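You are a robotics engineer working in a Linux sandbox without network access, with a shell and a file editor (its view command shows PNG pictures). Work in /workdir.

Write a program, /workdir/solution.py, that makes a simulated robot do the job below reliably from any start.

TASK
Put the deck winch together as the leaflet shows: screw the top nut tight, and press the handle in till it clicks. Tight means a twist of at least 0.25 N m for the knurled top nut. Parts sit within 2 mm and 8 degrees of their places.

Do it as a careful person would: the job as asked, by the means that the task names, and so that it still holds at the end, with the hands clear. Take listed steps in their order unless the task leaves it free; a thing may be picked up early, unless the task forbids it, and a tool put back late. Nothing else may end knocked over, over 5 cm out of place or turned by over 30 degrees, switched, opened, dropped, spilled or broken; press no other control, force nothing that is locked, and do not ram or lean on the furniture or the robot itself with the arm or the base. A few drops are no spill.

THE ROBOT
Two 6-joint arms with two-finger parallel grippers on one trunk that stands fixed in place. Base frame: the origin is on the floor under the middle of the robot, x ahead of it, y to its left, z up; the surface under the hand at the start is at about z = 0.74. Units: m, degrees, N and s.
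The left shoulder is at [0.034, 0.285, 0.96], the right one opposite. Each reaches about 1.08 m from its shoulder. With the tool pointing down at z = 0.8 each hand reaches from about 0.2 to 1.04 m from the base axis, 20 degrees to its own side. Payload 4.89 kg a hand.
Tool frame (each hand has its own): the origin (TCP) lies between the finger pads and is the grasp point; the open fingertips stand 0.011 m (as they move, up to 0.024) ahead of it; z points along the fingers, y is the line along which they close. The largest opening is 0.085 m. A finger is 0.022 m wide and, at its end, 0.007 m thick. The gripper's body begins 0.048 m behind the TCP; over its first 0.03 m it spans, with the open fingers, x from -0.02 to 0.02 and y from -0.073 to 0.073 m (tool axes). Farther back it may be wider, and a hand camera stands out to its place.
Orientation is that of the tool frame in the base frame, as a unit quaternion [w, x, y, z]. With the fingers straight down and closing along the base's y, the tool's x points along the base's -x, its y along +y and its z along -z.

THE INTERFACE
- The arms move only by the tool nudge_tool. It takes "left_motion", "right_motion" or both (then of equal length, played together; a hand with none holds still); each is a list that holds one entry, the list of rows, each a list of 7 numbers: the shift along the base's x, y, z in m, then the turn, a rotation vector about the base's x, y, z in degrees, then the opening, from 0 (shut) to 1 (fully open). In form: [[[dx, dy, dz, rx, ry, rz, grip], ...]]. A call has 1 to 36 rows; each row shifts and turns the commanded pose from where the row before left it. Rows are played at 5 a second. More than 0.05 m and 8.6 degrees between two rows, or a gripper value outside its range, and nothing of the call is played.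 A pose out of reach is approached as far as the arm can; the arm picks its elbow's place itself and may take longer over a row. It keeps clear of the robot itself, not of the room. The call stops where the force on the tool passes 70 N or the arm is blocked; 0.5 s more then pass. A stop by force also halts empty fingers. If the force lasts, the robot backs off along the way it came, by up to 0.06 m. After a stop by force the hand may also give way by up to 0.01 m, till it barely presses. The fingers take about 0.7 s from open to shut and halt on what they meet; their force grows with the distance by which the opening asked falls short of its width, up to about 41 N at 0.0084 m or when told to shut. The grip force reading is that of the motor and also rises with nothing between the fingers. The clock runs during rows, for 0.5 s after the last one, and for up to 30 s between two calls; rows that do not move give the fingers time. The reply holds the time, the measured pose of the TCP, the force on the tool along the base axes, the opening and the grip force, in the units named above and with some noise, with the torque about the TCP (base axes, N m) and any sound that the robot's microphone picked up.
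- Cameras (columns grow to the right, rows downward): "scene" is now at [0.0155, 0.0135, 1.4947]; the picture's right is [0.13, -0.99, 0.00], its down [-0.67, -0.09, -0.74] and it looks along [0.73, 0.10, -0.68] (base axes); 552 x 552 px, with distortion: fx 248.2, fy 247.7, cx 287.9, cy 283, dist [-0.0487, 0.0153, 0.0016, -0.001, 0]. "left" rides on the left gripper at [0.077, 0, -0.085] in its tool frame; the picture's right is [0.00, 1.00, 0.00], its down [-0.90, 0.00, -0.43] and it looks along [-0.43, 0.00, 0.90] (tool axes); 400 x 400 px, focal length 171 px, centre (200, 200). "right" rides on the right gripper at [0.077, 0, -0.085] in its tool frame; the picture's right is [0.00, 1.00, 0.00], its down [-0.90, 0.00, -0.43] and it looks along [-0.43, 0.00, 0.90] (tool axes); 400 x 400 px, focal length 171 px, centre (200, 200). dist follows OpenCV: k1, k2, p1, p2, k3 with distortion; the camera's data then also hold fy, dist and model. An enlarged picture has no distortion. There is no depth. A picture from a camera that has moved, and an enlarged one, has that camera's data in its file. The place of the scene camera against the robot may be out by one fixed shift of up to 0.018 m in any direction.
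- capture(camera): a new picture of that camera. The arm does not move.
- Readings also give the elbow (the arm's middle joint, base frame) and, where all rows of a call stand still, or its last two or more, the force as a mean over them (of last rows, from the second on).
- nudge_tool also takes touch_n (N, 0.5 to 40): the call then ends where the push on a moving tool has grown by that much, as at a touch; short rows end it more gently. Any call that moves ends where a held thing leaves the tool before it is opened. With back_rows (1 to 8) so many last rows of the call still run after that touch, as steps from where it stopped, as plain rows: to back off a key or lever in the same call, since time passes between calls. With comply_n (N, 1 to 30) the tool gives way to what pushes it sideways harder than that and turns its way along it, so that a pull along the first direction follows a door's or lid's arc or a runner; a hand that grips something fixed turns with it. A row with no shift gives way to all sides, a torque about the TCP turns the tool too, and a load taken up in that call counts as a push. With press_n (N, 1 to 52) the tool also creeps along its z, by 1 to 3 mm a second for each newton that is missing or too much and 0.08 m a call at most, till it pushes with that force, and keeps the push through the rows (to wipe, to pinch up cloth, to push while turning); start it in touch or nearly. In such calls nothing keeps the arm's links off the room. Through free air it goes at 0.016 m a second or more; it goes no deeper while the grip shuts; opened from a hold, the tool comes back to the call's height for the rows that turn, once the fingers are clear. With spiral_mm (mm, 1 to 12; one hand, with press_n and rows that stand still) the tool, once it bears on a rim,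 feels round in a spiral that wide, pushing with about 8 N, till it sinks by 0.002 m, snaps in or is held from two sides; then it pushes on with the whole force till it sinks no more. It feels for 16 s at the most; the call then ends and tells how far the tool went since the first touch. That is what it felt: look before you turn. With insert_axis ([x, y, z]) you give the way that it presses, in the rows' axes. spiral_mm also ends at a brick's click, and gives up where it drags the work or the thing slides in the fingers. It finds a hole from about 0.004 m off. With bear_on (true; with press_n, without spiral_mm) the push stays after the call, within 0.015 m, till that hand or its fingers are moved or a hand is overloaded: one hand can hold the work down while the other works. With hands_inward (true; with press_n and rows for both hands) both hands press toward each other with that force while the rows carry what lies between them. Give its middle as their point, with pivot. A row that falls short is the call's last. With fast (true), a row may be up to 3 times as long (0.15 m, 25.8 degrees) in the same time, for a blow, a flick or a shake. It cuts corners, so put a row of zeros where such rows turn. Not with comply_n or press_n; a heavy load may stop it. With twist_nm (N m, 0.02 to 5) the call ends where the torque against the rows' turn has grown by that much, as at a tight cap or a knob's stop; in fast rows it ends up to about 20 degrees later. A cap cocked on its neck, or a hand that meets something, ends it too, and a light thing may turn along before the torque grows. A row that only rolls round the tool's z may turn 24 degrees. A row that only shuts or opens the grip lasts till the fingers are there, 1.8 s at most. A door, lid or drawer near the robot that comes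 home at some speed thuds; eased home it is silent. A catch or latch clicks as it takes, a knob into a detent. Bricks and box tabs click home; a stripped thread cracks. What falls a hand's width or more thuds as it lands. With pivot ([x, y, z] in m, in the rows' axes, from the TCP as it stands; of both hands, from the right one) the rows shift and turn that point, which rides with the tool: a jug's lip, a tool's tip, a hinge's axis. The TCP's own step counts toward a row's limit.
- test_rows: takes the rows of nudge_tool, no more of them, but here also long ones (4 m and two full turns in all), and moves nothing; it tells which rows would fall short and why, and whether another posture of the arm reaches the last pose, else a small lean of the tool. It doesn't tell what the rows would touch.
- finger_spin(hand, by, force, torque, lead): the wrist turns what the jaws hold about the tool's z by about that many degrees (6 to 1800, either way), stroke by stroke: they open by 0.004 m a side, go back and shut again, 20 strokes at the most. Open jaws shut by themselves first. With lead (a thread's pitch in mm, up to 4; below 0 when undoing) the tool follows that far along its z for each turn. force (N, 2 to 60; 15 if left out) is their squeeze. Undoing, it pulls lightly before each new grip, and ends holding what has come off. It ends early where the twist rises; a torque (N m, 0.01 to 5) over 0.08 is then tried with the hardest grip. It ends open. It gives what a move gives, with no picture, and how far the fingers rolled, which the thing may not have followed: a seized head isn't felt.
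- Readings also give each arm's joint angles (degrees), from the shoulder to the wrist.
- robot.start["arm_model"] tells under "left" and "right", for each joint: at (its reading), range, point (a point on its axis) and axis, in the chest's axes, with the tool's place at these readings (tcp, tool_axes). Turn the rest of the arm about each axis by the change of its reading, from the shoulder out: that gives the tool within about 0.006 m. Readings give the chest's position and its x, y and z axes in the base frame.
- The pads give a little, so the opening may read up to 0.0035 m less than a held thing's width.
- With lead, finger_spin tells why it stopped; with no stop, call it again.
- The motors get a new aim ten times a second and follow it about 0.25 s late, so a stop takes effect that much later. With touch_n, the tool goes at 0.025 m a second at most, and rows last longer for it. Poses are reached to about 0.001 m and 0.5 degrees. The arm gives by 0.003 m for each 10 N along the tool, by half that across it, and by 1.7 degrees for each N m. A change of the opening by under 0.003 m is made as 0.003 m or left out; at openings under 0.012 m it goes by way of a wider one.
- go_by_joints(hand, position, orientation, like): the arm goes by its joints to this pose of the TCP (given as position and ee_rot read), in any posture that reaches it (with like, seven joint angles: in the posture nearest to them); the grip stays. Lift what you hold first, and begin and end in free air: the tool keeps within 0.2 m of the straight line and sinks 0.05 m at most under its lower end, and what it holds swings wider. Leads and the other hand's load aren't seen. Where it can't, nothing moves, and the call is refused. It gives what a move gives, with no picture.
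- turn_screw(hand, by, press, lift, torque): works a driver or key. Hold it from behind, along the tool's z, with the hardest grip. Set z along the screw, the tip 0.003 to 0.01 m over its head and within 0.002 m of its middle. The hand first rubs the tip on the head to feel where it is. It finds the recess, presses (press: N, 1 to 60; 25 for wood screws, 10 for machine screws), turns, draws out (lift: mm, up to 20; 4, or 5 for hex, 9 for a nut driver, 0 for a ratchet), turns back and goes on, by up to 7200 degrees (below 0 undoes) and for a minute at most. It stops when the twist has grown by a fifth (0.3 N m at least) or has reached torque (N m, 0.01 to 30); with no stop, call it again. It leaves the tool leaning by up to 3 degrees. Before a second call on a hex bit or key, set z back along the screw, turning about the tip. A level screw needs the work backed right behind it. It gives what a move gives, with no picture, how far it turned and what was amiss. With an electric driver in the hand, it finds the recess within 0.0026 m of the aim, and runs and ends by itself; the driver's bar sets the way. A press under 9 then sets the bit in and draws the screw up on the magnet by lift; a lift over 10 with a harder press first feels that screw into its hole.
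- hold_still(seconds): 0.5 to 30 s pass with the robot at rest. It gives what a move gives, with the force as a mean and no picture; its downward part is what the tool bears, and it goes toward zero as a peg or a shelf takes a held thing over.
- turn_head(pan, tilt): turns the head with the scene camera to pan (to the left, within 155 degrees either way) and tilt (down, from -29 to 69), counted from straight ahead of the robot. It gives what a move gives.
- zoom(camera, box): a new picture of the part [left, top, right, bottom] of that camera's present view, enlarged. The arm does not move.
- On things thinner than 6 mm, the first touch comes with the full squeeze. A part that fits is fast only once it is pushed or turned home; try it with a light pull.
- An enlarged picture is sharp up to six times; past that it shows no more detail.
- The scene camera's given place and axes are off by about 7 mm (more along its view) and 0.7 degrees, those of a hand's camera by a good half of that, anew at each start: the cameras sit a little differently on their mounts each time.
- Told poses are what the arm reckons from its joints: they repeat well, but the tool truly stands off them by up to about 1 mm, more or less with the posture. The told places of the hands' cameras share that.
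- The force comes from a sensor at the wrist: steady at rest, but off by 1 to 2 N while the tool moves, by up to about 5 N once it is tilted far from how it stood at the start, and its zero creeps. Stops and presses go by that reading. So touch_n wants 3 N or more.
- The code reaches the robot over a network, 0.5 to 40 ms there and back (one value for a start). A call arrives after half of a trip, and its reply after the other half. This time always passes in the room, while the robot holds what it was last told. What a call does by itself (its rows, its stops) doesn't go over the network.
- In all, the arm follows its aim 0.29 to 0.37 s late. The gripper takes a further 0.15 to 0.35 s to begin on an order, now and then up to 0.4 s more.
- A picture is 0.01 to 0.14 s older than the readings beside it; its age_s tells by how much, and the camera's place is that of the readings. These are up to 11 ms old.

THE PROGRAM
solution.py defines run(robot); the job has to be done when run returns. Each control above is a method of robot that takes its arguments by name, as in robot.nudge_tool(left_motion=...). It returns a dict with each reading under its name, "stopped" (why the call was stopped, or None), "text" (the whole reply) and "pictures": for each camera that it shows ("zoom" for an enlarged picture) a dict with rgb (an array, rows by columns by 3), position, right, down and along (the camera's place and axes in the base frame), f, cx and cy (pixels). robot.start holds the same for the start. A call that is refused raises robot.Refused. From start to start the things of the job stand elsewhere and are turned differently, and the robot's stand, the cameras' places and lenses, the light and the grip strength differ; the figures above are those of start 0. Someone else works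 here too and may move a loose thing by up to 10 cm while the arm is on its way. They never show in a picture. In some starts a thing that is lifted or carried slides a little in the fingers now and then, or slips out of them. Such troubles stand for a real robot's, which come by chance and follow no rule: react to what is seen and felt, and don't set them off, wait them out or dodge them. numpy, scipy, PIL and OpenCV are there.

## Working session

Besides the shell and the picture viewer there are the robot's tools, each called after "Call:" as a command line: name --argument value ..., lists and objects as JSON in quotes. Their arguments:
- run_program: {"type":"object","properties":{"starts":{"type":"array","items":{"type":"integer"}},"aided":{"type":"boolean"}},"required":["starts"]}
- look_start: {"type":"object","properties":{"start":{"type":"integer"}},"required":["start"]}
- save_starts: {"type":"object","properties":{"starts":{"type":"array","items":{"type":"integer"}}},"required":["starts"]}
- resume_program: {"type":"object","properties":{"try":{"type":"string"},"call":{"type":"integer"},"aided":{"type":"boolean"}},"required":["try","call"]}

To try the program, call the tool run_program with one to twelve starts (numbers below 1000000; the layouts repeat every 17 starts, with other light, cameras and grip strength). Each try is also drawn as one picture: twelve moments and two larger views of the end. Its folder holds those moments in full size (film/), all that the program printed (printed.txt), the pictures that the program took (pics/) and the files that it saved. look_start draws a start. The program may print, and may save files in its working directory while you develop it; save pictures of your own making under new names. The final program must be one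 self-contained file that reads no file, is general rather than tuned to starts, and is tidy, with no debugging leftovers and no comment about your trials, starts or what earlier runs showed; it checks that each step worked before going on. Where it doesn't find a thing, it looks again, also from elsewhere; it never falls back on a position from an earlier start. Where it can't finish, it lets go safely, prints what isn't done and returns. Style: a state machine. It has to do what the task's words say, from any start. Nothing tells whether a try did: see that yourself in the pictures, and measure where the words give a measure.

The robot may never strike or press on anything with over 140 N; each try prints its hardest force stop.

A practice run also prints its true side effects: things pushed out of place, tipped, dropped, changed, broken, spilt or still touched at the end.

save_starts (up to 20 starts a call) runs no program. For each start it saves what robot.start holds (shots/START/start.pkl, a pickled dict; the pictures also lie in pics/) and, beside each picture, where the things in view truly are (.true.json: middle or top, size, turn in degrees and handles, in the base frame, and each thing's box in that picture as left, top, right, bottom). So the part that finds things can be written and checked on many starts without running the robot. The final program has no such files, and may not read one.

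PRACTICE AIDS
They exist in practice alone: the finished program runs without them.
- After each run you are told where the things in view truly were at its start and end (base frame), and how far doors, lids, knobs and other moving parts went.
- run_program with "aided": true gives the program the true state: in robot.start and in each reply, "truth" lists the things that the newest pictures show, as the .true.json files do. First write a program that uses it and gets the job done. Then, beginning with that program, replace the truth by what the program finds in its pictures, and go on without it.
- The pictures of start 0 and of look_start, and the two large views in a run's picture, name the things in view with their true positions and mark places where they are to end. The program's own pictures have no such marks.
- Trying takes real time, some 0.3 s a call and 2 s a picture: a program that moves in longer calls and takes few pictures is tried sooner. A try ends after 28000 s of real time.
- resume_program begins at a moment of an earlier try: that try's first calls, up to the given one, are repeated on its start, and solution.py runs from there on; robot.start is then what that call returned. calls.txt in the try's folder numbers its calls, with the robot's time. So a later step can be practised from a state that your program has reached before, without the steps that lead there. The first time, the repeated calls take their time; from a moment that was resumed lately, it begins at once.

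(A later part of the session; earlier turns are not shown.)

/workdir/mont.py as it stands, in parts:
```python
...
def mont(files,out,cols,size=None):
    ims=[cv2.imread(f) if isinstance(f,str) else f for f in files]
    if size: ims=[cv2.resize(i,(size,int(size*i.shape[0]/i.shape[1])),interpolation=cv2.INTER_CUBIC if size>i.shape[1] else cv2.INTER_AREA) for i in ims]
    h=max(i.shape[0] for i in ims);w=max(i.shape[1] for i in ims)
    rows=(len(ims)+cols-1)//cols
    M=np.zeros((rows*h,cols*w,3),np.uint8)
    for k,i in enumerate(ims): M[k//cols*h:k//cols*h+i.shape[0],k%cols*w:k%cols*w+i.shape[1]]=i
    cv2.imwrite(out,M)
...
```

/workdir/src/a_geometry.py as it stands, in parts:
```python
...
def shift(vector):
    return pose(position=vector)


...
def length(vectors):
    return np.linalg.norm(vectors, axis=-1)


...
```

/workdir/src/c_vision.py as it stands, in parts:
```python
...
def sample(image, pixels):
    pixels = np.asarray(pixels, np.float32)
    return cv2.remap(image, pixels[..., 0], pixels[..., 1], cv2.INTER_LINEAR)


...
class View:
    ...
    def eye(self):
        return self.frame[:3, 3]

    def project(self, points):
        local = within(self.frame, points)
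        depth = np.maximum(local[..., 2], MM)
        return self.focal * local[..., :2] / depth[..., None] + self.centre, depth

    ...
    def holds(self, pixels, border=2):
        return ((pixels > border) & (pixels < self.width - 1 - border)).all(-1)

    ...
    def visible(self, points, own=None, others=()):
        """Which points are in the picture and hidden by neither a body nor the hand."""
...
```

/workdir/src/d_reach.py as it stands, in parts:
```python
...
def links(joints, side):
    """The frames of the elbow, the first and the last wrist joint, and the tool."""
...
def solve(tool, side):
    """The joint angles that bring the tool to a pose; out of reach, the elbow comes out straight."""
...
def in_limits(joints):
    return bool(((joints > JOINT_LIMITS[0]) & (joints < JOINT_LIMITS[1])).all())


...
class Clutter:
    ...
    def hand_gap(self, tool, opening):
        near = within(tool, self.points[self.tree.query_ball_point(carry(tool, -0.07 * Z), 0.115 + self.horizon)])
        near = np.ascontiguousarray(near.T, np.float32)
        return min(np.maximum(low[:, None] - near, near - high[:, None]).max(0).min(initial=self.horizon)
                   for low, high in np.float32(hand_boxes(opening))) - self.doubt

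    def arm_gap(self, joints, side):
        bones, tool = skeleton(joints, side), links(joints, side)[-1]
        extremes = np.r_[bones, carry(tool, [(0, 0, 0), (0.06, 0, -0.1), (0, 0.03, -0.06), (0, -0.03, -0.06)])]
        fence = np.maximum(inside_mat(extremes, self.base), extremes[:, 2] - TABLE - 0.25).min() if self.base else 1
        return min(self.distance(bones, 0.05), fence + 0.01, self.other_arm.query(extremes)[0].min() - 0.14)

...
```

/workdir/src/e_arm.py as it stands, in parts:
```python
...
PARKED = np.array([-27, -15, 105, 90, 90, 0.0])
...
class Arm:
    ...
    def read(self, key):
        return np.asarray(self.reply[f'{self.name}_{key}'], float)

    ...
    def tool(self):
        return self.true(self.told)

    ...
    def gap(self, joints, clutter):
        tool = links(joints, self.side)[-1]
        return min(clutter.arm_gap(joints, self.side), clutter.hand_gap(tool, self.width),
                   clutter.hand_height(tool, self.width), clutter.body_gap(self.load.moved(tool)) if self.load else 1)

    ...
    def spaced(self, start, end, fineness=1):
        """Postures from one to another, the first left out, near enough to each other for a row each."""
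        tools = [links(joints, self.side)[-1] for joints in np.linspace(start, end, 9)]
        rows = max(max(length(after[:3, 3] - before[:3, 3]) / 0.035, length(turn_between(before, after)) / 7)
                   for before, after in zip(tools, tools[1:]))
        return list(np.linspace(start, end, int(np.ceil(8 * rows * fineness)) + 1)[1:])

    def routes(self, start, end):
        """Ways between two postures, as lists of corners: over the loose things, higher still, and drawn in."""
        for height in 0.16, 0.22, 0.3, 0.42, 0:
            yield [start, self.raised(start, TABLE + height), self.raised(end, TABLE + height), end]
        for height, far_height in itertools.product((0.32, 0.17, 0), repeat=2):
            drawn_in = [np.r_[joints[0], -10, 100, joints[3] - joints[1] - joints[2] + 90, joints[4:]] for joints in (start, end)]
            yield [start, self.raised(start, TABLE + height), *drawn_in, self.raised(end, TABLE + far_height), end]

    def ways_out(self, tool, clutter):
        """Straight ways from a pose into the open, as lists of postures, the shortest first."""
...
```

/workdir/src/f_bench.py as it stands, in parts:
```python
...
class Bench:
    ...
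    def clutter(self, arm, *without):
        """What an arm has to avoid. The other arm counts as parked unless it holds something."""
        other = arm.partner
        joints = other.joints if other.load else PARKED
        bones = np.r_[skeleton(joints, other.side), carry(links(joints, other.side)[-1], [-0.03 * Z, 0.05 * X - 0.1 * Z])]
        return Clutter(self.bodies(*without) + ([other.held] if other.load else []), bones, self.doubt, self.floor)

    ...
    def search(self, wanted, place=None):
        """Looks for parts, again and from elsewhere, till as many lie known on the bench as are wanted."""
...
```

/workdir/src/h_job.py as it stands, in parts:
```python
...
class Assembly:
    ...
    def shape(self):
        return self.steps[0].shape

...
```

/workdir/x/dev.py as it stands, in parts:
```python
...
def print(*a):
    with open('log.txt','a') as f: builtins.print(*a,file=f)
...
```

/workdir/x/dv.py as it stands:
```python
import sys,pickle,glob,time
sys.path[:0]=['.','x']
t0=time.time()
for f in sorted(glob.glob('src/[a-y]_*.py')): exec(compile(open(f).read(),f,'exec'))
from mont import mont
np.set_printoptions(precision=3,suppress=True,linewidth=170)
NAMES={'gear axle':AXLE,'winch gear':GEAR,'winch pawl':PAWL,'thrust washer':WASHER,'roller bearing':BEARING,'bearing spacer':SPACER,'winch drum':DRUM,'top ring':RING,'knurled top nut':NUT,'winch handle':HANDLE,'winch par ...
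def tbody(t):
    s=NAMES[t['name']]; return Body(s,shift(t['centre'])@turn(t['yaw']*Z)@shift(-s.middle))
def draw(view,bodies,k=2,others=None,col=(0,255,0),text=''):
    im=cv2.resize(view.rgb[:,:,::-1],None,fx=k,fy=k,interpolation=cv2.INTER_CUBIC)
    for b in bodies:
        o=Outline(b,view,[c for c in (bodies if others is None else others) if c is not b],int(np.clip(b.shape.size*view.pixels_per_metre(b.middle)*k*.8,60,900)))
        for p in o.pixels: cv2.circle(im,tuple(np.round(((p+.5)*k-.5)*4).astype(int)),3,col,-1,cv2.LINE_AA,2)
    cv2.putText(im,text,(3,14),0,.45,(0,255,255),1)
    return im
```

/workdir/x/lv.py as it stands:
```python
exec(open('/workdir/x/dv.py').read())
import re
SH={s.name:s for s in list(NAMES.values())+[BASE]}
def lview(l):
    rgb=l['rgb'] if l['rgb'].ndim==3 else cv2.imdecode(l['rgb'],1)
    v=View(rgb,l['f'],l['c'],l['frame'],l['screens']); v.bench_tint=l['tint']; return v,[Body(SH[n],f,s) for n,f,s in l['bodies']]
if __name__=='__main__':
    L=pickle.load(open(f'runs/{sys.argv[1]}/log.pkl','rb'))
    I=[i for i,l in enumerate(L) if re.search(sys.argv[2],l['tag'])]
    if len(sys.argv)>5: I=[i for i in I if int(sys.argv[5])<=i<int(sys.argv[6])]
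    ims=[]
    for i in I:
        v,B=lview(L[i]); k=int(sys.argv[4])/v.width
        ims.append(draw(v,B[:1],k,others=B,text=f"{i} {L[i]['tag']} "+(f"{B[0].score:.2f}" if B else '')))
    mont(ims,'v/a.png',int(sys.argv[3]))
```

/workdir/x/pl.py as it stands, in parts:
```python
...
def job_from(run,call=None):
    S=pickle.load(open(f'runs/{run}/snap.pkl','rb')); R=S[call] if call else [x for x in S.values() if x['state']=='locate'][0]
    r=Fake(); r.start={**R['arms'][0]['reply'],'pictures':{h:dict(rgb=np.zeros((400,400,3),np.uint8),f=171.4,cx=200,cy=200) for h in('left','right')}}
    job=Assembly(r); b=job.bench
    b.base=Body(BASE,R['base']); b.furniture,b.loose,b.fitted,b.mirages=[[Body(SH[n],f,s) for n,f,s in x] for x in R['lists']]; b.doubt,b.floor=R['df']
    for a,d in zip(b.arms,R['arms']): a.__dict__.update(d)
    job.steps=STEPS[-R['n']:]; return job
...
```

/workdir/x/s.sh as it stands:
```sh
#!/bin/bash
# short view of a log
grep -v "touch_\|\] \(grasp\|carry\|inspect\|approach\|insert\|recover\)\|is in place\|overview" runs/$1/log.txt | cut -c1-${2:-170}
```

Call:
run_program --starts '[0,1,2,3,4,5,6,9,10]' --aided true

```text
start 0: the program ran to its end; ended at 473 s after 179 calls; force stops 0; side effects: none; picture: runs/013_start0/film.png
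truly, at the start (base frame, m): gear axle middle [0.672, 0.081, 0.754], turned 74.0 degrees; winch gear middle [0.614, 0.266, 0.747], turned -126.0 degrees; winch pawl middle [0.665, 0.044, 0.75], turned 99.0 degrees; roller bearing middle [0.726, -0.145, 0.751], turned 110.0 degrees; gear axle middle [0.685, -0.032, 0.754], turned -62.0 degrees; winch gear middle [0.803, 0.405, 0.747], turned -32.0 degrees; winch pawl middle [0.79, -0.22, 0.75], turned -3.0 degrees; roller bearing middle [0.999, 0.055, 0.751], turned 39.0 degrees; thrust washer middle [0.858, 0.267, 0.763], turned -90.0 degrees; bearing spacer middle [0.76, -0.261, 0.746], turned -3.0 degrees; winch drum middle [0.581, -0.243, 0.784], turned 33.0 degrees; top ring middle [0.855, 0.175, 0.765], turned -90.0 degrees; knurled top nut middle [0.796, 0.086, 0.755], turned -40.0 degrees; winch handle middle [0.89, -0.088, 0.757], turned 83.0 degrees
truly, at the end (base frame, m): winch gear middle [0.614, 0.266, 0.747], turned -126.0 degrees; winch pawl middle [0.665, 0.044, 0.75], turned 99.0 degrees; roller bearing middle [0.726, -0.145, 0.751], turned 110.0 degrees; gear axle middle [0.79, -0.032, 0.778], turned -2.0 degrees; winch gear middle [0.803, 0.405, 0.747], turned -32.0 degrees; winch pawl middle [0.79, -0.22, 0.75], turned -3.0 degrees; roller bearing middle [0.999, 0.055, 0.751], turned 39.0 degrees; thrust washer middle [0.858, 0.267, 0.763], turned -90.0 degrees; bearing spacer middle [0.76, -0.261, 0.746], turned -3.0 degrees; winch drum middle [0.581, -0.243, 0.784], turned 33.0 degrees; top ring middle [0.855, 0.175, 0.765], turned -90.0 degrees; knurled top nut middle [0.796, 0.086, 0.755], turned -40.0 degrees; winch handle middle [0.89, -0.088, 0.757], turned 83.0 degrees; anchor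 down button middle [0.53, -0.746, 0.778], slid to -0.0 (shut 0.0, open 0.003)
truly, parts that move: anchor down button slides from 0 (shut) to 3 (open) mm: -0 at the start, -0 to -0 on the way, -0 at the end
left 12

start 1: the program ran to its end; ended at 1250 s after 463 calls; force stops 0; side effects: none; picture: runs/013_start1/film.png
truly, at the start (base frame, m): gear axle middle [0.635, -0.162, 0.754], turned -153.0 degrees; winch gear middle [0.519, -0.011, 0.747], turned -9.0 degrees; winch pawl middle [0.884, -0.172, 0.75], turned -173.0 degrees; roller bearing middle [0.663, -0.272, 0.751], turned -155.0 degrees; gear axle middle [0.663, 0.246, 0.754], turned -42.0 degrees; winch gear middle [0.751, 0.309, 0.747], turned -70.0 degrees; winch pawl middle [0.858, -0.016, 0.75], turned -156.0 degrees; roller bearing middle [0.599, -0.115, 0.751], turned 89.0 degrees; thrust washer middle [0.858, 0.167, 0.763], turned -90.0 degrees; bearing spacer middle [1.008, -0.019, 0.746], turned 92.0 degrees; winch drum middle [0.625, -0.383, 0.784], turned 121.0 degrees; top ring middle [0.855, 0.075, 0.765], turned -90.0 degrees; knurled top nut middle [0.687, 0.104, 0.746], turned -138.0 degrees; winch handle middle [0.855, -0.428, 0.797], turned -85.0 degrees; winch parts board middle [0.81, 0.115, 0.753], turned -90.0 degrees; leaflet middle [0.991, 0.26, 0.873], turned 90.0 degrees
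truly, at the end (base frame, m): gear axle middle [0.79, -0.132, 0.778], turned -111.0 degrees; winch gear middle [0.79, -0.133, 0.781], turned 51.0 degrees; winch pawl middle [0.757, -0.096, 0.774], turned 90.0 degrees; winch gear middle [0.79, -0.069, 0.781], turned -159.0 degrees; winch pawl middle [0.823, -0.104, 0.774], turned -90.0 degrees; roller bearing middle [0.79, -0.1, 0.806], turned 81.0 degrees; thrust washer middle [0.79, -0.1, 0.792], turned -131.0 degrees; winch drum middle [0.79, -0.1, 0.809], turned 142.0 degrees; top ring middle [0.79, -0.1, 0.857], turned -109.0 degrees; knurled top nut middle [0.79, -0.1, 0.867], turned -130.0 degrees; winch handle middle [0.79, -0.177, 0.908], turned -90.0 degrees
truly, parts that move: anchor down button slides from 0 (shut) to 3 (open) mm: -0 at the start, -0 to -0 on the way, -0 at the end
left 0

start 2: the program ran to its end; ended at 1095 s after 395 calls; force stops 0; side effects: none; picture: runs/013_start2/film.png
truly, at the start (base frame, m): gear axle middle [0.63, -0.009, 0.754], turned -99.0 degrees; winch gear middle [0.883, 0.059, 0.747], turned -122.0 degrees; winch pawl middle [0.643, -0.082, 0.75], turned 149.0 degrees; roller bearing middle [0.944, 0.014, 0.751], turned 18.0 degrees; gear axle middle [0.662, 0.382, 0.754], turned 44.0 degrees; winch gear middle [0.701, 0.474, 0.747], turned 148.0 degrees; roller bearing middle [0.559, -0.043, 0.751], turned -35.0 degrees; thrust washer middle [0.808, 0.267, 0.763], turned -90.0 degrees; bearing spacer middle [0.73, -0.174, 0.746], turned -32.0 degrees; winch drum middle [0.696, -0.287, 0.784], turned 92.0 degrees; top ring middle [0.805, 0.175, 0.765], turned -90.0 degrees; knurled top nut middle [0.606, 0.077, 0.746], turned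 -49.0 degrees; winch handle middle [0.804, -0.347, 0.797], turned -92.0 degrees; winch parts board middle [0.76, 0.215, 0.753], turned -90.0 degrees; leaflet middle [0.941, 0.36, 0.873], turned 90.0 degrees
truly, at the end (base frame, m): gear axle middle [0.74, -0.032, 0.778], turned -54.0 degrees; winch gear middle [0.74, 0.033, 0.781], turned 172.0 degrees; winch pawl middle [0.707, 0.004, 0.774], turned 90.0 degrees; roller bearing middle [0.74, 0.0, 0.806], turned 26.0 degrees; gear axle middle [0.74, 0.032, 0.778], turned -36.0 degrees; winch gear middle [0.74, -0.032, 0.781], turned -158.0 degrees; roller bearing middle [0.74, 0.0, 0.84], turned -25.0 degrees; thrust washer middle [0.74, 0.0, 0.792], turned -137.0 degrees; bearing spacer middle [0.74, 0.0, 0.823], turned -22.0 degrees; winch drum middle [0.739, 0.0, 0.809], turned 112.0 degrees; top ring middle [0.74, 0.0, 0.857], turned -102.0 degrees; knurled top nut middle [0.74, 0.0, 0.867], turned -1.0 degrees; winch handle middle [0.741, -0.077, 0.908], turned -90.0 degrees; anchor down button middle [0.48, -0.746, 0.778], slid to -0.0 (shut 0.0, open 0.003)
truly, parts that move: anchor down button slides from 0 (shut) to 3 (open) mm: -0 at the start, -0 to -0 on the way, -0 at the end
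left 0

start 3: the program ran to its end; ended at 644 s after 231 calls; force stops 0; side effects: none; picture: runs/013_start3/film.png
truly, at the start (base frame, m): gear axle middle [0.624, -0.043, 0.754], turned 134.0 degrees; winch gear middle [0.599, 0.459, 0.747], turned -155.0 degrees; winch pawl middle [0.821, 0.091, 0.75], turned 82.0 degrees; roller bearing middle [0.562, -0.01, 0.751], turned -163.0 degrees; winch gear middle [0.759, 0.462, 0.747], turned 59.0 degrees; winch pawl middle [0.633, -0.082, 0.75], turned -55.0 degrees; roller bearing middle [0.816, -0.051, 0.751], turned -161.0 degrees; thrust washer middle [0.778, 0.328, 0.763], turned -95.0 degrees; bearing spacer middle [0.968, 0.018, 0.746], turned 105.0 degrees; winch drum middle [0.615, -0.214, 0.784], turned -101.0 degrees; top ring middle [0.768, 0.237, 0.765], turned -95.0 degrees; knurled top nut middle [0.568, 0.16, 0.746], turned 179.0 degrees; winch handle middle [0.76, -0.249, 0.789], turned -94.0 degrees; handle rest middle [0.774, -0.275, 0.754], turned -74.0 degrees; leaflet middle [0.984, -0.271, 0.873], turned -89.0 degrees; winch parts board middle [0.726, 0.28, 0.753], turned -95.0 degrees
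truly, at the end (base frame, m): gear axle middle [0.74, 0.018, 0.778], turned -166.0 degrees; winch gear middle [0.74, 0.018, 0.781], turned -99.0 degrees; winch pawl middle [0.821, 0.091, 0.75], turned 82.0 degrees; roller bearing middle [0.562, -0.01, 0.751], turned -163.0 degrees; winch gear middle [0.74, 0.082, 0.781], turned -39.0 degrees; winch pawl middle [0.773, 0.046, 0.774], turned -90.0 degrees; roller bearing middle [0.816, -0.051, 0.751], turned -161.0 degrees; thrust washer middle [0.778, 0.328, 0.763], turned -95.0 degrees; bearing spacer middle [0.968, 0.018, 0.746], turned 105.0 degrees; winch drum middle [0.615, -0.214, 0.784], turned -101.0 degrees; top ring middle [0.768, 0.237, 0.765], turned -95.0 degrees; knurled top nut middle [0.568, 0.16, 0.746], turned 179.0 degrees; winch handle middle [0.76, -0.249, 0.789], turned -94.0 degrees; anchor down button middle [0.48, -0.696, 0.778], slid to -0.0 (shut 0.0, open 0.003)
truly, parts that move: anchor down button slides from 0 (shut) to 3 (open) mm: -0 at the start, -0 to -0 on the way, -0 at the end
left 9

start 4: the program ran to its end; ended at 1076 s after 390 calls; force stops 0; side effects: none; picture: runs/013_start4/film.png
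truly, at the start (base frame, m): winch gear middle [0.681, 0.133, 0.747], turned 78.0 degrees; winch pawl middle [0.653, 0.022, 0.75], turned 69.0 degrees; roller bearing middle [0.748, -0.084, 0.751], turned -160.0 degrees; gear axle middle [0.61, 0.187, 0.754], turned -148.0 degrees; winch gear middle [0.623, 0.248, 0.747], turned -79.0 degrees; winch pawl middle [0.657, -0.23, 0.75], turned 39.0 degrees; roller bearing middle [1.037, 0.032, 0.751], turned -71.0 degrees; thrust washer middle [0.908, 0.267, 0.763], turned -90.0 degrees; bearing spacer middle [0.804, -0.331, 0.746], turned -100.0 degrees; winch drum middle [0.808, -0.22, 0.784], turned -93.0 degrees; top ring middle [0.905, 0.175, 0.765], turned -90.0 degrees; knurled top nut middle [0.809, 0.081, 0.757], turned -60.0 degrees; winch handle middle [0.925, -0.312, 0.797], turned -90.0 degrees
truly, at the end (base frame, m): winch gear middle [0.84, 0.032, 0.781], turned 21.0 degrees; winch pawl middle [0.873, -0.005, 0.774], turned -91.0 degrees; roller bearing middle [0.84, 0.0, 0.806], turned -153.0 degrees; winch gear middle [0.84, -0.032, 0.781], turned -38.0 degrees; winch pawl middle [0.807, 0.004, 0.774], turned 89.0 degrees; roller bearing middle [0.84, 0.0, 0.84], turned -60.0 degrees; thrust washer middle [0.84, 0.0, 0.792], turned -137.0 degrees; bearing spacer middle [0.84, 0.0, 0.823], turned -84.0 degrees; winch drum middle [0.84, -0.001, 0.809], turned -63.0 degrees; top ring middle [0.84, 0.0, 0.857], turned -103.0 degrees; knurled top nut middle [0.84, 0.0, 0.867], turned 35.0 degrees; winch handle middle [0.841, -0.077, 0.908], turned -90.0 degrees
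truly, parts that move: anchor down button slides from 0 (shut) to 3 (open) mm: -0 at the start, -0 to -0 on the way, -0 at the end
left 0

start 5: the program ran to its end; ended at 812 s after 321 calls; force stops 0; side effects: none; picture: runs/013_start5/film.png
truly, at the start (base frame, m): gear axle middle [0.656, 0.058, 0.754], turned -93.0 degrees; winch gear middle [0.836, 0.522, 0.747], turned -167.0 degrees; winch pawl middle [0.726, 0.027, 0.75], turned -169.0 degrees; roller bearing middle [0.846, -0.132, 0.751], turned 140.0 degrees; gear axle middle [0.736, -0.014, 0.754], turned -134.0 degrees; winch gear middle [0.81, 0.444, 0.747], turned 158.0 degrees; roller bearing middle [0.789, -0.056, 0.751], turned 8.0 degrees; thrust washer middle [0.885, 0.328, 0.763], turned -84.0 degrees; bearing spacer middle [0.992, 0.053, 0.746], turned 174.0 degrees; winch drum middle [0.687, -0.214, 0.784], turned 95.0 degrees; top ring middle [0.892, 0.236, 0.765], turned -84.0 degrees; knurled top nut middle [0.687, 0.232, 0.746], turned 69.0 degrees; winch handle middle [0.878, -0.369, 0.756], turned 97.0 degrees; winch parts board middle [0.843, 0.271, 0.753], turned -84.0 degrees
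truly, at the end (base frame, m): gear axle middle [0.84, 0.082, 0.778], turned -150.0 degrees; winch gear middle [0.84, 0.018, 0.781], turned -99.0 degrees; winch pawl middle [0.873, 0.046, 0.774], turned -91.0 degrees; roller bearing middle [0.846, -0.132, 0.751], turned 140.0 degrees; gear axle middle [0.84, 0.018, 0.778], turned -86.0 degrees; winch gear middle [0.84, 0.082, 0.781], turned 81.0 degrees; winch pawl middle [0.782, -0.298, 0.75], turned 140.0 degrees; roller bearing middle [0.789, -0.056, 0.751], turned 8.0 degrees; thrust washer middle [0.885, 0.328, 0.763], turned -84.0 degrees; bearing spacer middle [0.992, 0.053, 0.746], turned 174.0 degrees; winch drum middle [0.687, -0.214, 0.784], turned 95.0 degrees; top ring middle [0.892, 0.236, 0.765], turned -84.0 degrees; knurled top nut middle [0.687, 0.232, 0.746], turned 69.0 degrees; winch handle middle [0.878, -0.369, 0.756], turned 97.0 degrees; anchor down button middle [0.58, -0.696, 0.778], slid to -0.0 (shut 0.0, open 0.003)
truly, parts that move: anchor down button slides from 0 (shut) to 3 (open) mm: -0 at the start, -0 to -0 on the way, -0 at the end
left 9

start 6: the program ran to its end; ended at 1211 s after 450 calls; force stops 0; side effects: none; picture: runs/013_start6/film.png
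truly, at the start (base frame, m): winch gear middle [0.883, 0.43, 0.747], turned -72.0 degrees; winch pawl middle [0.937, 0.089, 0.75], turned -123.0 degrees; roller bearing middle [0.9, -0.07, 0.751], turned 84.0 degrees; winch gear middle [0.771, 0.5, 0.747], turned 1.0 degrees; winch pawl middle [0.76, -0.345, 0.75], turned -99.0 degrees; roller bearing middle [0.681, 0.053, 0.751], turned -16.0 degrees; thrust washer middle [0.881, 0.321, 0.763], turned -94.0 degrees; bearing spacer middle [0.993, 0.07, 0.746], turned -36.0 degrees; winch drum middle [0.747, -0.211, 0.784], turned 56.0 degrees; top ring middle [0.872, 0.229, 0.765], turned -94.0 degrees; knurled top nut middle [0.71, -0.01, 0.746], turned 176.0 degrees; winch handle middle [0.88, -0.291, 0.797], turned -93.0 degrees; handle rest middle [0.881, -0.289, 0.754], turned -93.0 degrees; anchor down button middle [0.58, -0.696, 0.778], slid to -0.0 (shut 0.0, open 0.003)
truly, at the end (base frame, m): winch gear middle [0.84, 0.018, 0.781], turned 51.0 degrees; winch pawl middle [0.873, 0.046, 0.774], turned -90.0 degrees; roller bearing middle [0.84, 0.05, 0.84], turned 10.0 degrees; thrust washer middle [0.84, 0.05, 0.792], turned -60.0 degrees; bearing spacer middle [0.84, 0.05, 0.823], turned -33.0 degrees; winch drum middle [0.84, 0.05, 0.809], turned 71.0 degrees; top ring middle [0.84, 0.05, 0.857], turned -110.0 degrees; knurled top nut middle [0.84, 0.05, 0.867], turned -130.0 degrees; winch handle middle [0.841, -0.027, 0.908], turned -89.0 degrees; anchor down button middle [0.58, -0.696, 0.778], slid to -0.0 (shut 0.0, open 0.003)
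truly, parts that move: anchor down button slides from 0 (shut) to 3 (open) mm: -0 at the start, -0 to -0 on the way, -0 at the end
left 0

start 9: the program ran to its end; ended at 1201 s after 428 calls; force stops 0; side effects: none; picture: runs/013_start9/film.png
truly, at the start (base frame, m): gear axle middle [0.529, 0.197, 0.754], turned -149.0 degrees; winch gear middle [0.72, 0.385, 0.747], turned 160.0 degrees; winch pawl middle [0.938, -0.038, 0.75], turned -110.0 degrees; roller bearing middle [1.004, -0.061, 0.751], turned 79.0 degrees; winch gear middle [0.804, 0.374, 0.747], turned 67.0 degrees; winch pawl middle [0.642, 0.054, 0.75], turned -148.0 degrees; roller bearing middle [0.686, -0.209, 0.751], turned -90.0 degrees; thrust washer middle [0.828, 0.262, 0.763], turned -89.0 degrees; bearing spacer middle [0.736, -0.152, 0.746], turned -173.0 degrees; winch drum middle [0.733, -0.459, 0.784], turned -97.0 degrees; top ring middle [0.827, 0.17, 0.765], turned -89.0 degrees; knurled top nut middle [0.65, 0.101, 0.746], turned -84.0 degrees; winch handle middle [0.857, -0.329, 0.797], turned -86.0 degrees; winch parts board middle [0.781, 0.208, 0.753], turned -89.0 degrees
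truly, at the end (base frame, m): gear axle middle [0.79, -0.082, 0.778], turned -124.0 degrees; winch gear middle [0.79, -0.018, 0.781], turned 82.0 degrees; winch gear middle [0.79, -0.082, 0.781], turned 142.0 degrees; winch pawl middle [0.823, -0.054, 0.774], turned -90.0 degrees; roller bearing middle [0.79, -0.05, 0.84], turned -83.0 degrees; thrust washer middle [0.79, -0.05, 0.792], turned -137.0 degrees; bearing spacer middle [0.79, -0.05, 0.823], turned -111.0 degrees; winch drum middle [0.79, -0.05, 0.809], turned -73.0 degrees; top ring middle [0.79, -0.05, 0.857], turned -110.0 degrees; knurled top nut middle [0.79, -0.05, 0.867], turned -84.0 degrees; winch handle middle [0.79, -0.127, 0.908], turned -90.0 degrees
truly, parts that move: anchor down button slides from 0 (shut) to 3 (open) mm: -0 at the start, -0 to -0 on the way, -0 at the end
left 0

start 10: the program ran to its end; ended at 1016 s after 280 calls; force stops 0; side effects: none; picture: runs/013_start10/film.png
truly, at the start (base frame, m): gear axle middle [0.679, 0.006, 0.754], turned -124.0 degrees; winch gear middle [0.556, 0.154, 0.747], turned -17.0 degrees; roller bearing middle [0.787, -0.173, 0.751], turned -152.0 degrees; winch gear middle [0.693, 0.409, 0.747], turned 114.0 degrees; roller bearing middle [0.933, -0.137, 0.751], turned 13.0 degrees; thrust washer middle [0.851, 0.241, 0.763], turned -98.0 degrees; bearing spacer middle [0.691, -0.109, 0.746], turned 104.0 degrees; winch drum middle [0.571, -0.309, 0.784], turned 92.0 degrees; top ring middle [0.835, 0.151, 0.765], turned -98.0 degrees; knurled top nut middle [0.721, -0.101, 0.76], turned -128.0 degrees; winch handle middle [0.62, -0.127, 0.755], turned 73.0 degrees
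truly, at the end (base frame, m): winch gear middle [0.79, -0.082, 0.781], turned 21.0 degrees; roller bearing middle [0.787, -0.173, 0.751], turned -152.0 degrees; winch gear middle [0.79, -0.018, 0.781], turned 24.0 degrees; winch pawl middle [0.99, -0.147, 0.75], turned -159.0 degrees; roller bearing middle [0.933, -0.137, 0.751], turned 13.0 degrees; thrust washer middle [0.851, 0.241, 0.763], turned -98.0 degrees; bearing spacer middle [0.691, -0.109, 0.746], turned 104.0 degrees; winch drum middle [0.571, -0.309, 0.784], turned 92.0 degrees; top ring middle [0.835, 0.151, 0.765], turned -98.0 degrees; knurled top nut middle [0.721, -0.101, 0.76], turned -128.0 degrees; winch handle middle [0.62, -0.127, 0.755], turned 73.0 degrees
truly, parts that move: anchor down button slides from 0 (shut) to 3 (open) mm: -0 at the start, -0 to -0 on the way, -0 at the end
left 10
```

```bash
cd /workdir; mkdir -p keep && cat src/[a-h]_*.py > keep/v013.py; for s in 0 1 2 3 4 5 6 9 10; do echo "== $s: $(grep -m1 '] locate' runs/013_start$s/log.txt | cut -d']' -f1) $(grep 'Setback\|Error' runs/013_start$s/log.txt | sed 's/Setback: //' | uniq -c | tr -s ' ' | tr '\n' ';')"; done; for s in 0 3 5 10; do echo "== $s"; grep "known \(handle\|top nut\)" runs/013_start$s/log.txt; x/s.sh 013_start$s | tail -5 | head -3; done
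```

```text
== 0: [117 t310 r326 c62  12 there is no clear way for the right arm.;
== 1: [86 t218 r217 c30  1 the gear axle slipped out of the hand.; 1 the pawl needs another hold.; 1 the pawl does not show in its seat.; 1 the pawl slipped out of the hand.; 1 the drum slipped out of the hand.;
== 2: [88 t222 r224 c34 
== 3: [83 t200 r220 c35  12 no hand gets at the pawl.;
== 4: [85 t204 r210 c32 
== 5: [86 t213 r238 c42  1 the pawl has moved.; 2 the pawl is not where it was seen.; 1 the pawl has moved.; 1 the pawl is not where it was seen.; 1 the pawl has moved.; 4 the pawl is not where it was seen.; 1 no hand gets at the pawl.; 1 the pawl has moved.;
== 6: [87 t210 r221 c36  2 the pawl needs another hold.; 1 the fingers did not close on the thrust washer.; 1 the roller bearing slipped out of the hand.;
== 9: [88 t218 r224 c32  1 the pawl needs another hold.; 1 the pawl does not show in its seat.;
== 10: [91 t232 r233 c34  1 the gear axle slipped out of the hand.; 1 the gear axle needs another hold.; 12 no hand gets at the pawl.;
== 0
   known handle rest 0.89 [ 875.4 -310.2  754. ] yaw -90 tilt 0 err [ 0.4 -0.2  0. ] tt 0
   known handle 0.95 [891.7 -88.  757.8] yaw 83 tilt 96 err [1.7 0.  0.8] tt 103
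   known top nut 0.76 [796.8  86.9 757.4] yaw 180 tilt 30 err [0.8 0.9 2.4] tt 29
Setback: there is no clear way for the right arm.
[178 t464 r460 c88] locate gear
Setback: there is no clear way for the right arm.
== 3
   known handle rest 0.84 [ 774.6 -274.6  754. ] yaw -74 tilt 0 err [0.6 0.4 0. ] tt 0
   known handle 0.87 [ 759.8 -249.4  789.1] yaw -94 tilt 11 err [-0.2 -0.4  0.1] tt 11
   known top nut 1.00 [567.6 160.3 746. ] yaw -0 tilt 0 err [-0.4  0.3  0. ] tt 0
[226 t616 r632 c121] locate pawl
   study pawl 0.97 [820.9  91.2 750. ] yaw 82 tilt 0 err [-0.1  0.2  0. ] tt 0
Setback: no hand gets at the pawl.
== 5
   known handle rest 0.93 [ 919.2 -308.1  754. ] yaw -94 tilt 0 err [-0.8  0.9  0. ] tt 0
   known handle 0.67 [ 856.1 -363.5  755.3] yaw 81 tilt 100 err [-21.9   5.5  -0.7] tt 85
   known top nut 1.01 [687.1 232.3 746. ] yaw 6 tilt 0 err [0.1 0.3 0. ] tt 0
   study pawl 0.45 [ 857.3 -376.1  757.4] yaw 80 tilt 9 err [ -15.7 -422.1  -16.6] tt 0
   plan right pick lean 10 put lean 10 w 17.6 cost 0.17 0.11 0.37 goal 0.0 
Setback: the pawl has moved.
== 10
   known handle rest 0.95 [ 875.  -360.9  754. ] yaw -90 tilt 0 err [-0.  -0.9  0. ] tt 0
   known handle 0.96 [ 619.  -127.8  754.3] yaw 73 tilt 91 err [-1.  -0.8 -0.7] tt 88
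   known top nut 0.97 [ 721.4 -101.5  760. ] yaw -8 tilt 0 err [ 0.4 -0.5  0. ] tt 0
[273 t957 r864 c161] locate pawl
   study pawl 0.91 [ 990.3 -147.6  750. ] yaw -159 tilt 0 err [ 0.3 -0.6  0. ] tt 0
Setback: no hand gets at the pawl.
```

```bash
cd /workdir
cat > x/tv.py <<'E'
# top-view mosaic of sweep tiles: run(s), half-size
__name__='x'
exec(open('/workdir/x/lv.py').read())
ims=[]
for run in sys.argv[1:]:
    L=pickle.load(open(f'runs/{run}/log.pkl','rb'))
    base=[f for n,f,_ in L[20]['known'] if n=='base'][0]
    xs=np.arange(.34,-.3,-.0014); ys=np.arange(.3,-.55,-.0014)
    P=np.stack(np.meshgrid(xs,ys,indexing='ij'),-1); P=np.dstack([P,0*P[...,0]+.01])+base[:3,3]
    M=np.zeros(P.shape,np.uint8); best=np.full(P.shape[:2],9.)
    for l in L[12:24]:
        v,_=lview(l); px,d=v.project(P); q=length(P[...,:2]-v.eye[:2]); ok=v.holds(px)&(q<best)&v.visible(P.reshape(-1,3)).reshape(q.shape)
        M[ok]=sample(v.rgb,px)[ok]; best[ok]=q[ok]
    ims.append(M[:,:,::-1].copy())
mont(ims,'v/a.png',2)
E
python x/tv.py 013_start{0,3,5,10}; python - <<'E'
exec(open('/workdir/x/pl.py').read())
job=job_from('013_start0',178-4) if 174 in pickle.load(open('runs/013_start0/snap.pkl','rb')) else job_from('013_start0',178)
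b=job.bench; a=b.arms[1]; c=b.clutter(a); print(a.tool[:3,3],a.joints,a.width)
for h in range(0,16,2):
    T=shift(.012*h*Z)@a.tool; j=solve(T,-1); print(h,in_limits(j),'%.4f %.4f'%(c.arm_gap(j,-1),c.hand_gap(T,a.width)))
print([len(w) for w in a.ways_out(a.tool,c)], a.gap(PARKED,c))
E
```

```text
[ 0.789 -0.037  0.835] [ 18.382  53.963  55.921 109.944  90.184 -57.064] 0.085
0 True 0.1800 0.0092
2 True 0.1828 0.0229
4 True 0.1943 0.0229
6 True 0.2091 0.0253
8 True 0.2226 0.0300
10 True 0.2318 0.0300
12 True 0.2475 0.0300
14 True 0.2593 0.0300
[3, 3, 3, 3, 3, 3, 3, 3, 3, 3, 3, 3, 4, 5, 9, 9, 9, 10] 0.03
```

View /workdir/v/a.png

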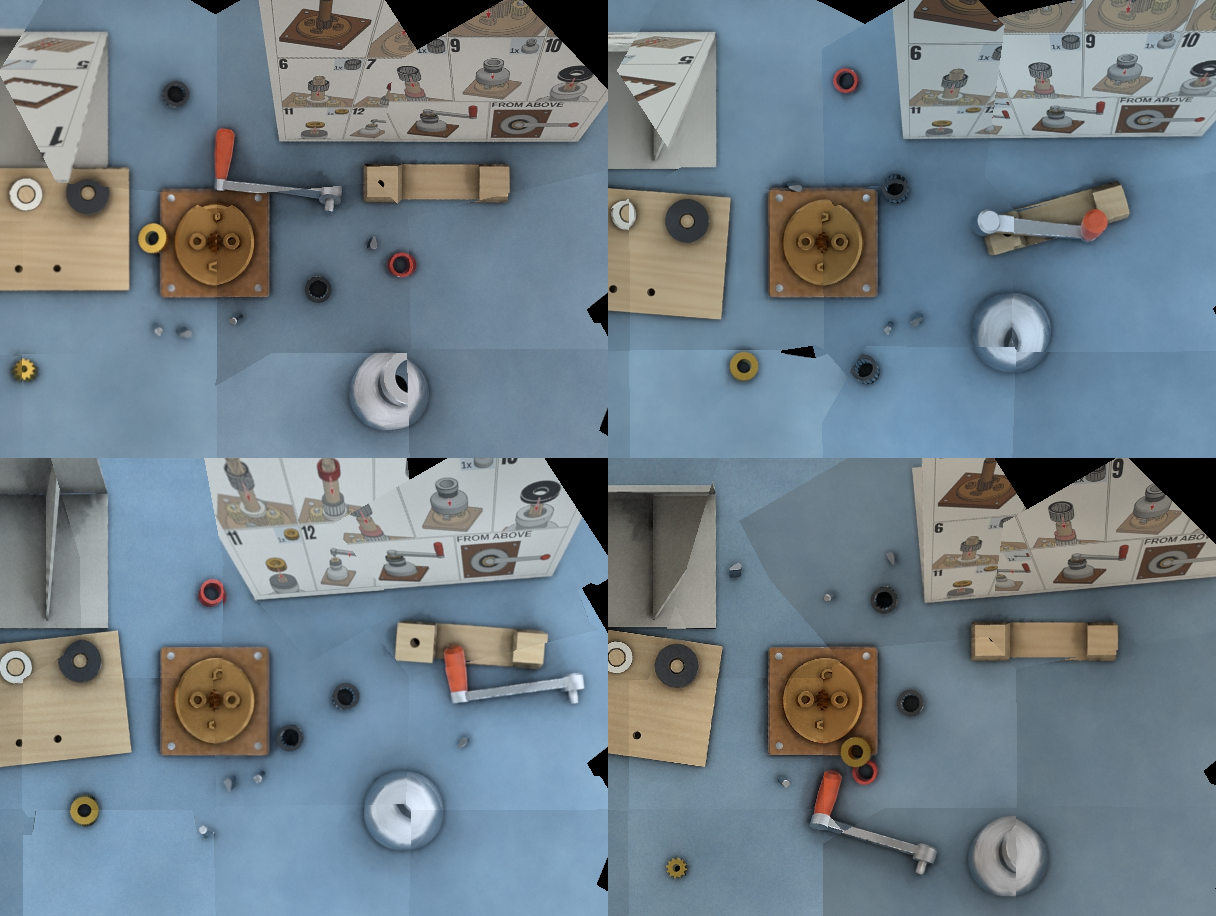

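```bash
cd /workdir; x/s.sh 013_start0 | grep -B6 -m1 "no clear"; grep known runs/013_start0/log.txt | cut -c1-120 | head -20; python - <<'E'
exec(open('/workdir/x/pl.py').read())
job=job_from('013_start0',178)
b=job.bench; a=b.arms[1]; c=b.clutter(a)
w=next(a.ways_out(a.tool,c))
for corners in list(a.routes(w[-1],PARKED))[:4]:
    J=[j for leg in zip(corners,corners[1:]) if length(leg[1]-leg[0]) for j in a.spaced(*leg,fineness=3)]
    g=[(c.arm_gap(j,-1),c.hand_gap(links(j,-1)[-1],a.width)) for j in J]
    print(np.min(g,0),np.argmin(g,0),len(g))
E
```

```text
[136 t354 r362 c64] locate gear axle
   study gear axle 0.99 [685.  -31.2 754. ] yaw 180 tilt 0 err [-0.   0.8  0. ] tt 0
   plan right pick lean 0 put lean 0 w 10.0 cost 0.17 0.01 0.41 goal 0.0 
   load True 0.94 [ 0.02  0.15  0.01 -0.04  0.39 -0.06] nominal err [ 0.2  0.4 -0.1] tt 0
   sits True 0.94 [-0.   -0.    0.56  1.51 -0.32 -1.77] err [0.6 0.3 0. ] tt 0
[156 t405 r402 c66] locate gear
Setback: there is no clear way for the right arm.
   known parts board 0.49 [809.8 215.6 753. ] yaw -90 tilt 0 
   known leaflet 0.37 [991.6 360.5 872.5] yaw 90 tilt 0 
   known leaflet 0.17 [1029.5 -300.1  872.5] yaw -90 tilt 0 
   known handle rest 0.89 [ 875.4 -310.2  754. ] yaw -90 tilt 0 err [ 0.4 -0.2  0. ] tt 0
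   known drum 0.71 [ 582.4 -242.7  784. ] yaw 2 tilt 0 err [1.4 0.3 0. ] tt 0
   known handle 0.95 [891.7 -88.  757.8] yaw 83 tilt 96 err [1.7 0.  0.8] tt 103
   known bearing spacer 1.10 [ 760.4 -261.1  746. ] yaw 12 tilt 0 err [ 0.4 -0.1  0. ] tt 0
   known top nut 0.76 [796.8  86.9 757.4] yaw 180 tilt 30 err [0.8 0.9 2.4] tt 29
   known gear 1.05 [614.1 266.7 747. ] yaw 3 tilt 0 err [0.1 0.7 0. ] tt 0
   known top ring 1.04 [855.6 175.7 765. ] yaw -1 tilt 0 err [0.6 0.7 0. ] tt 0
   known roller bearing 0.59 [ 727.1 -144.2  751. ] yaw 1 tilt 0 err [1.1 0.8 0. ] tt 0
   known roller bearing 0.69 [999.8  55.6 751. ] yaw 2 tilt 0 err [0.8 0.6 0. ] tt 0
   known thrust washer 1.10 [858.2 267.5 768.5] yaw -18 tilt 0 err [0.2 0.5 5.5] tt 0
   known pawl 1.02 [ 790.  -219.9  750. ] yaw -2 tilt 0 err [0.  0.1 0. ] tt 0
   known gear axle 1.06 [672.4  81.7 754. ] yaw 3 tilt 0 err [0.4 0.7 0. ] tt 0
   known pawl 0.90 [666.3  44.1 750. ] yaw 100 tilt 0 err [1.3 0.1 0. ] tt 0
   known gear axle 1.04 [685.4 -31.4 754. ] yaw 1 tilt 0 err [0.4 0.6 0. ] tt 0
   known gear 0.95 [803.8 405.6 747. ] yaw 6 tilt 0 err [0.8 0.6 0. ] tt 0
[0.148 0.025] [62  0] 72
[0.149 0.025] [72  0] 73
[0.149 0.025] [73  0] 74
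[0.149 0.025] [85  0] 86
```

```bash
cd /workdir && cat > x/mv.py <<'E'
# several runs: regex cols size runs...
__name__='x'
exec(open('/workdir/x/lv.py').read())
ims=[]
for run in sys.argv[4:]:
    L=pickle.load(open(f'runs/{run}/log.pkl','rb'))
    for i,l in enumerate(L):
        if re.search(sys.argv[1],l['tag']+' '+' '.join(b[0] for b in l['bodies'])):
            v,B=lview(l); ims.append(draw(v,B[:1],int(sys.argv[3])/v.width,others=B,text=f"{run[9:]}:{i} {l['tag'][:11]} "+(f"{B[0].score:.2f}" if B else '')))
mont(ims[:40],'v/a.png',int(sys.argv[2]))
E
python x/mv.py 'search.* handle' 4 400 013_start{0,3,5,10}
```

```text
(no output)
```

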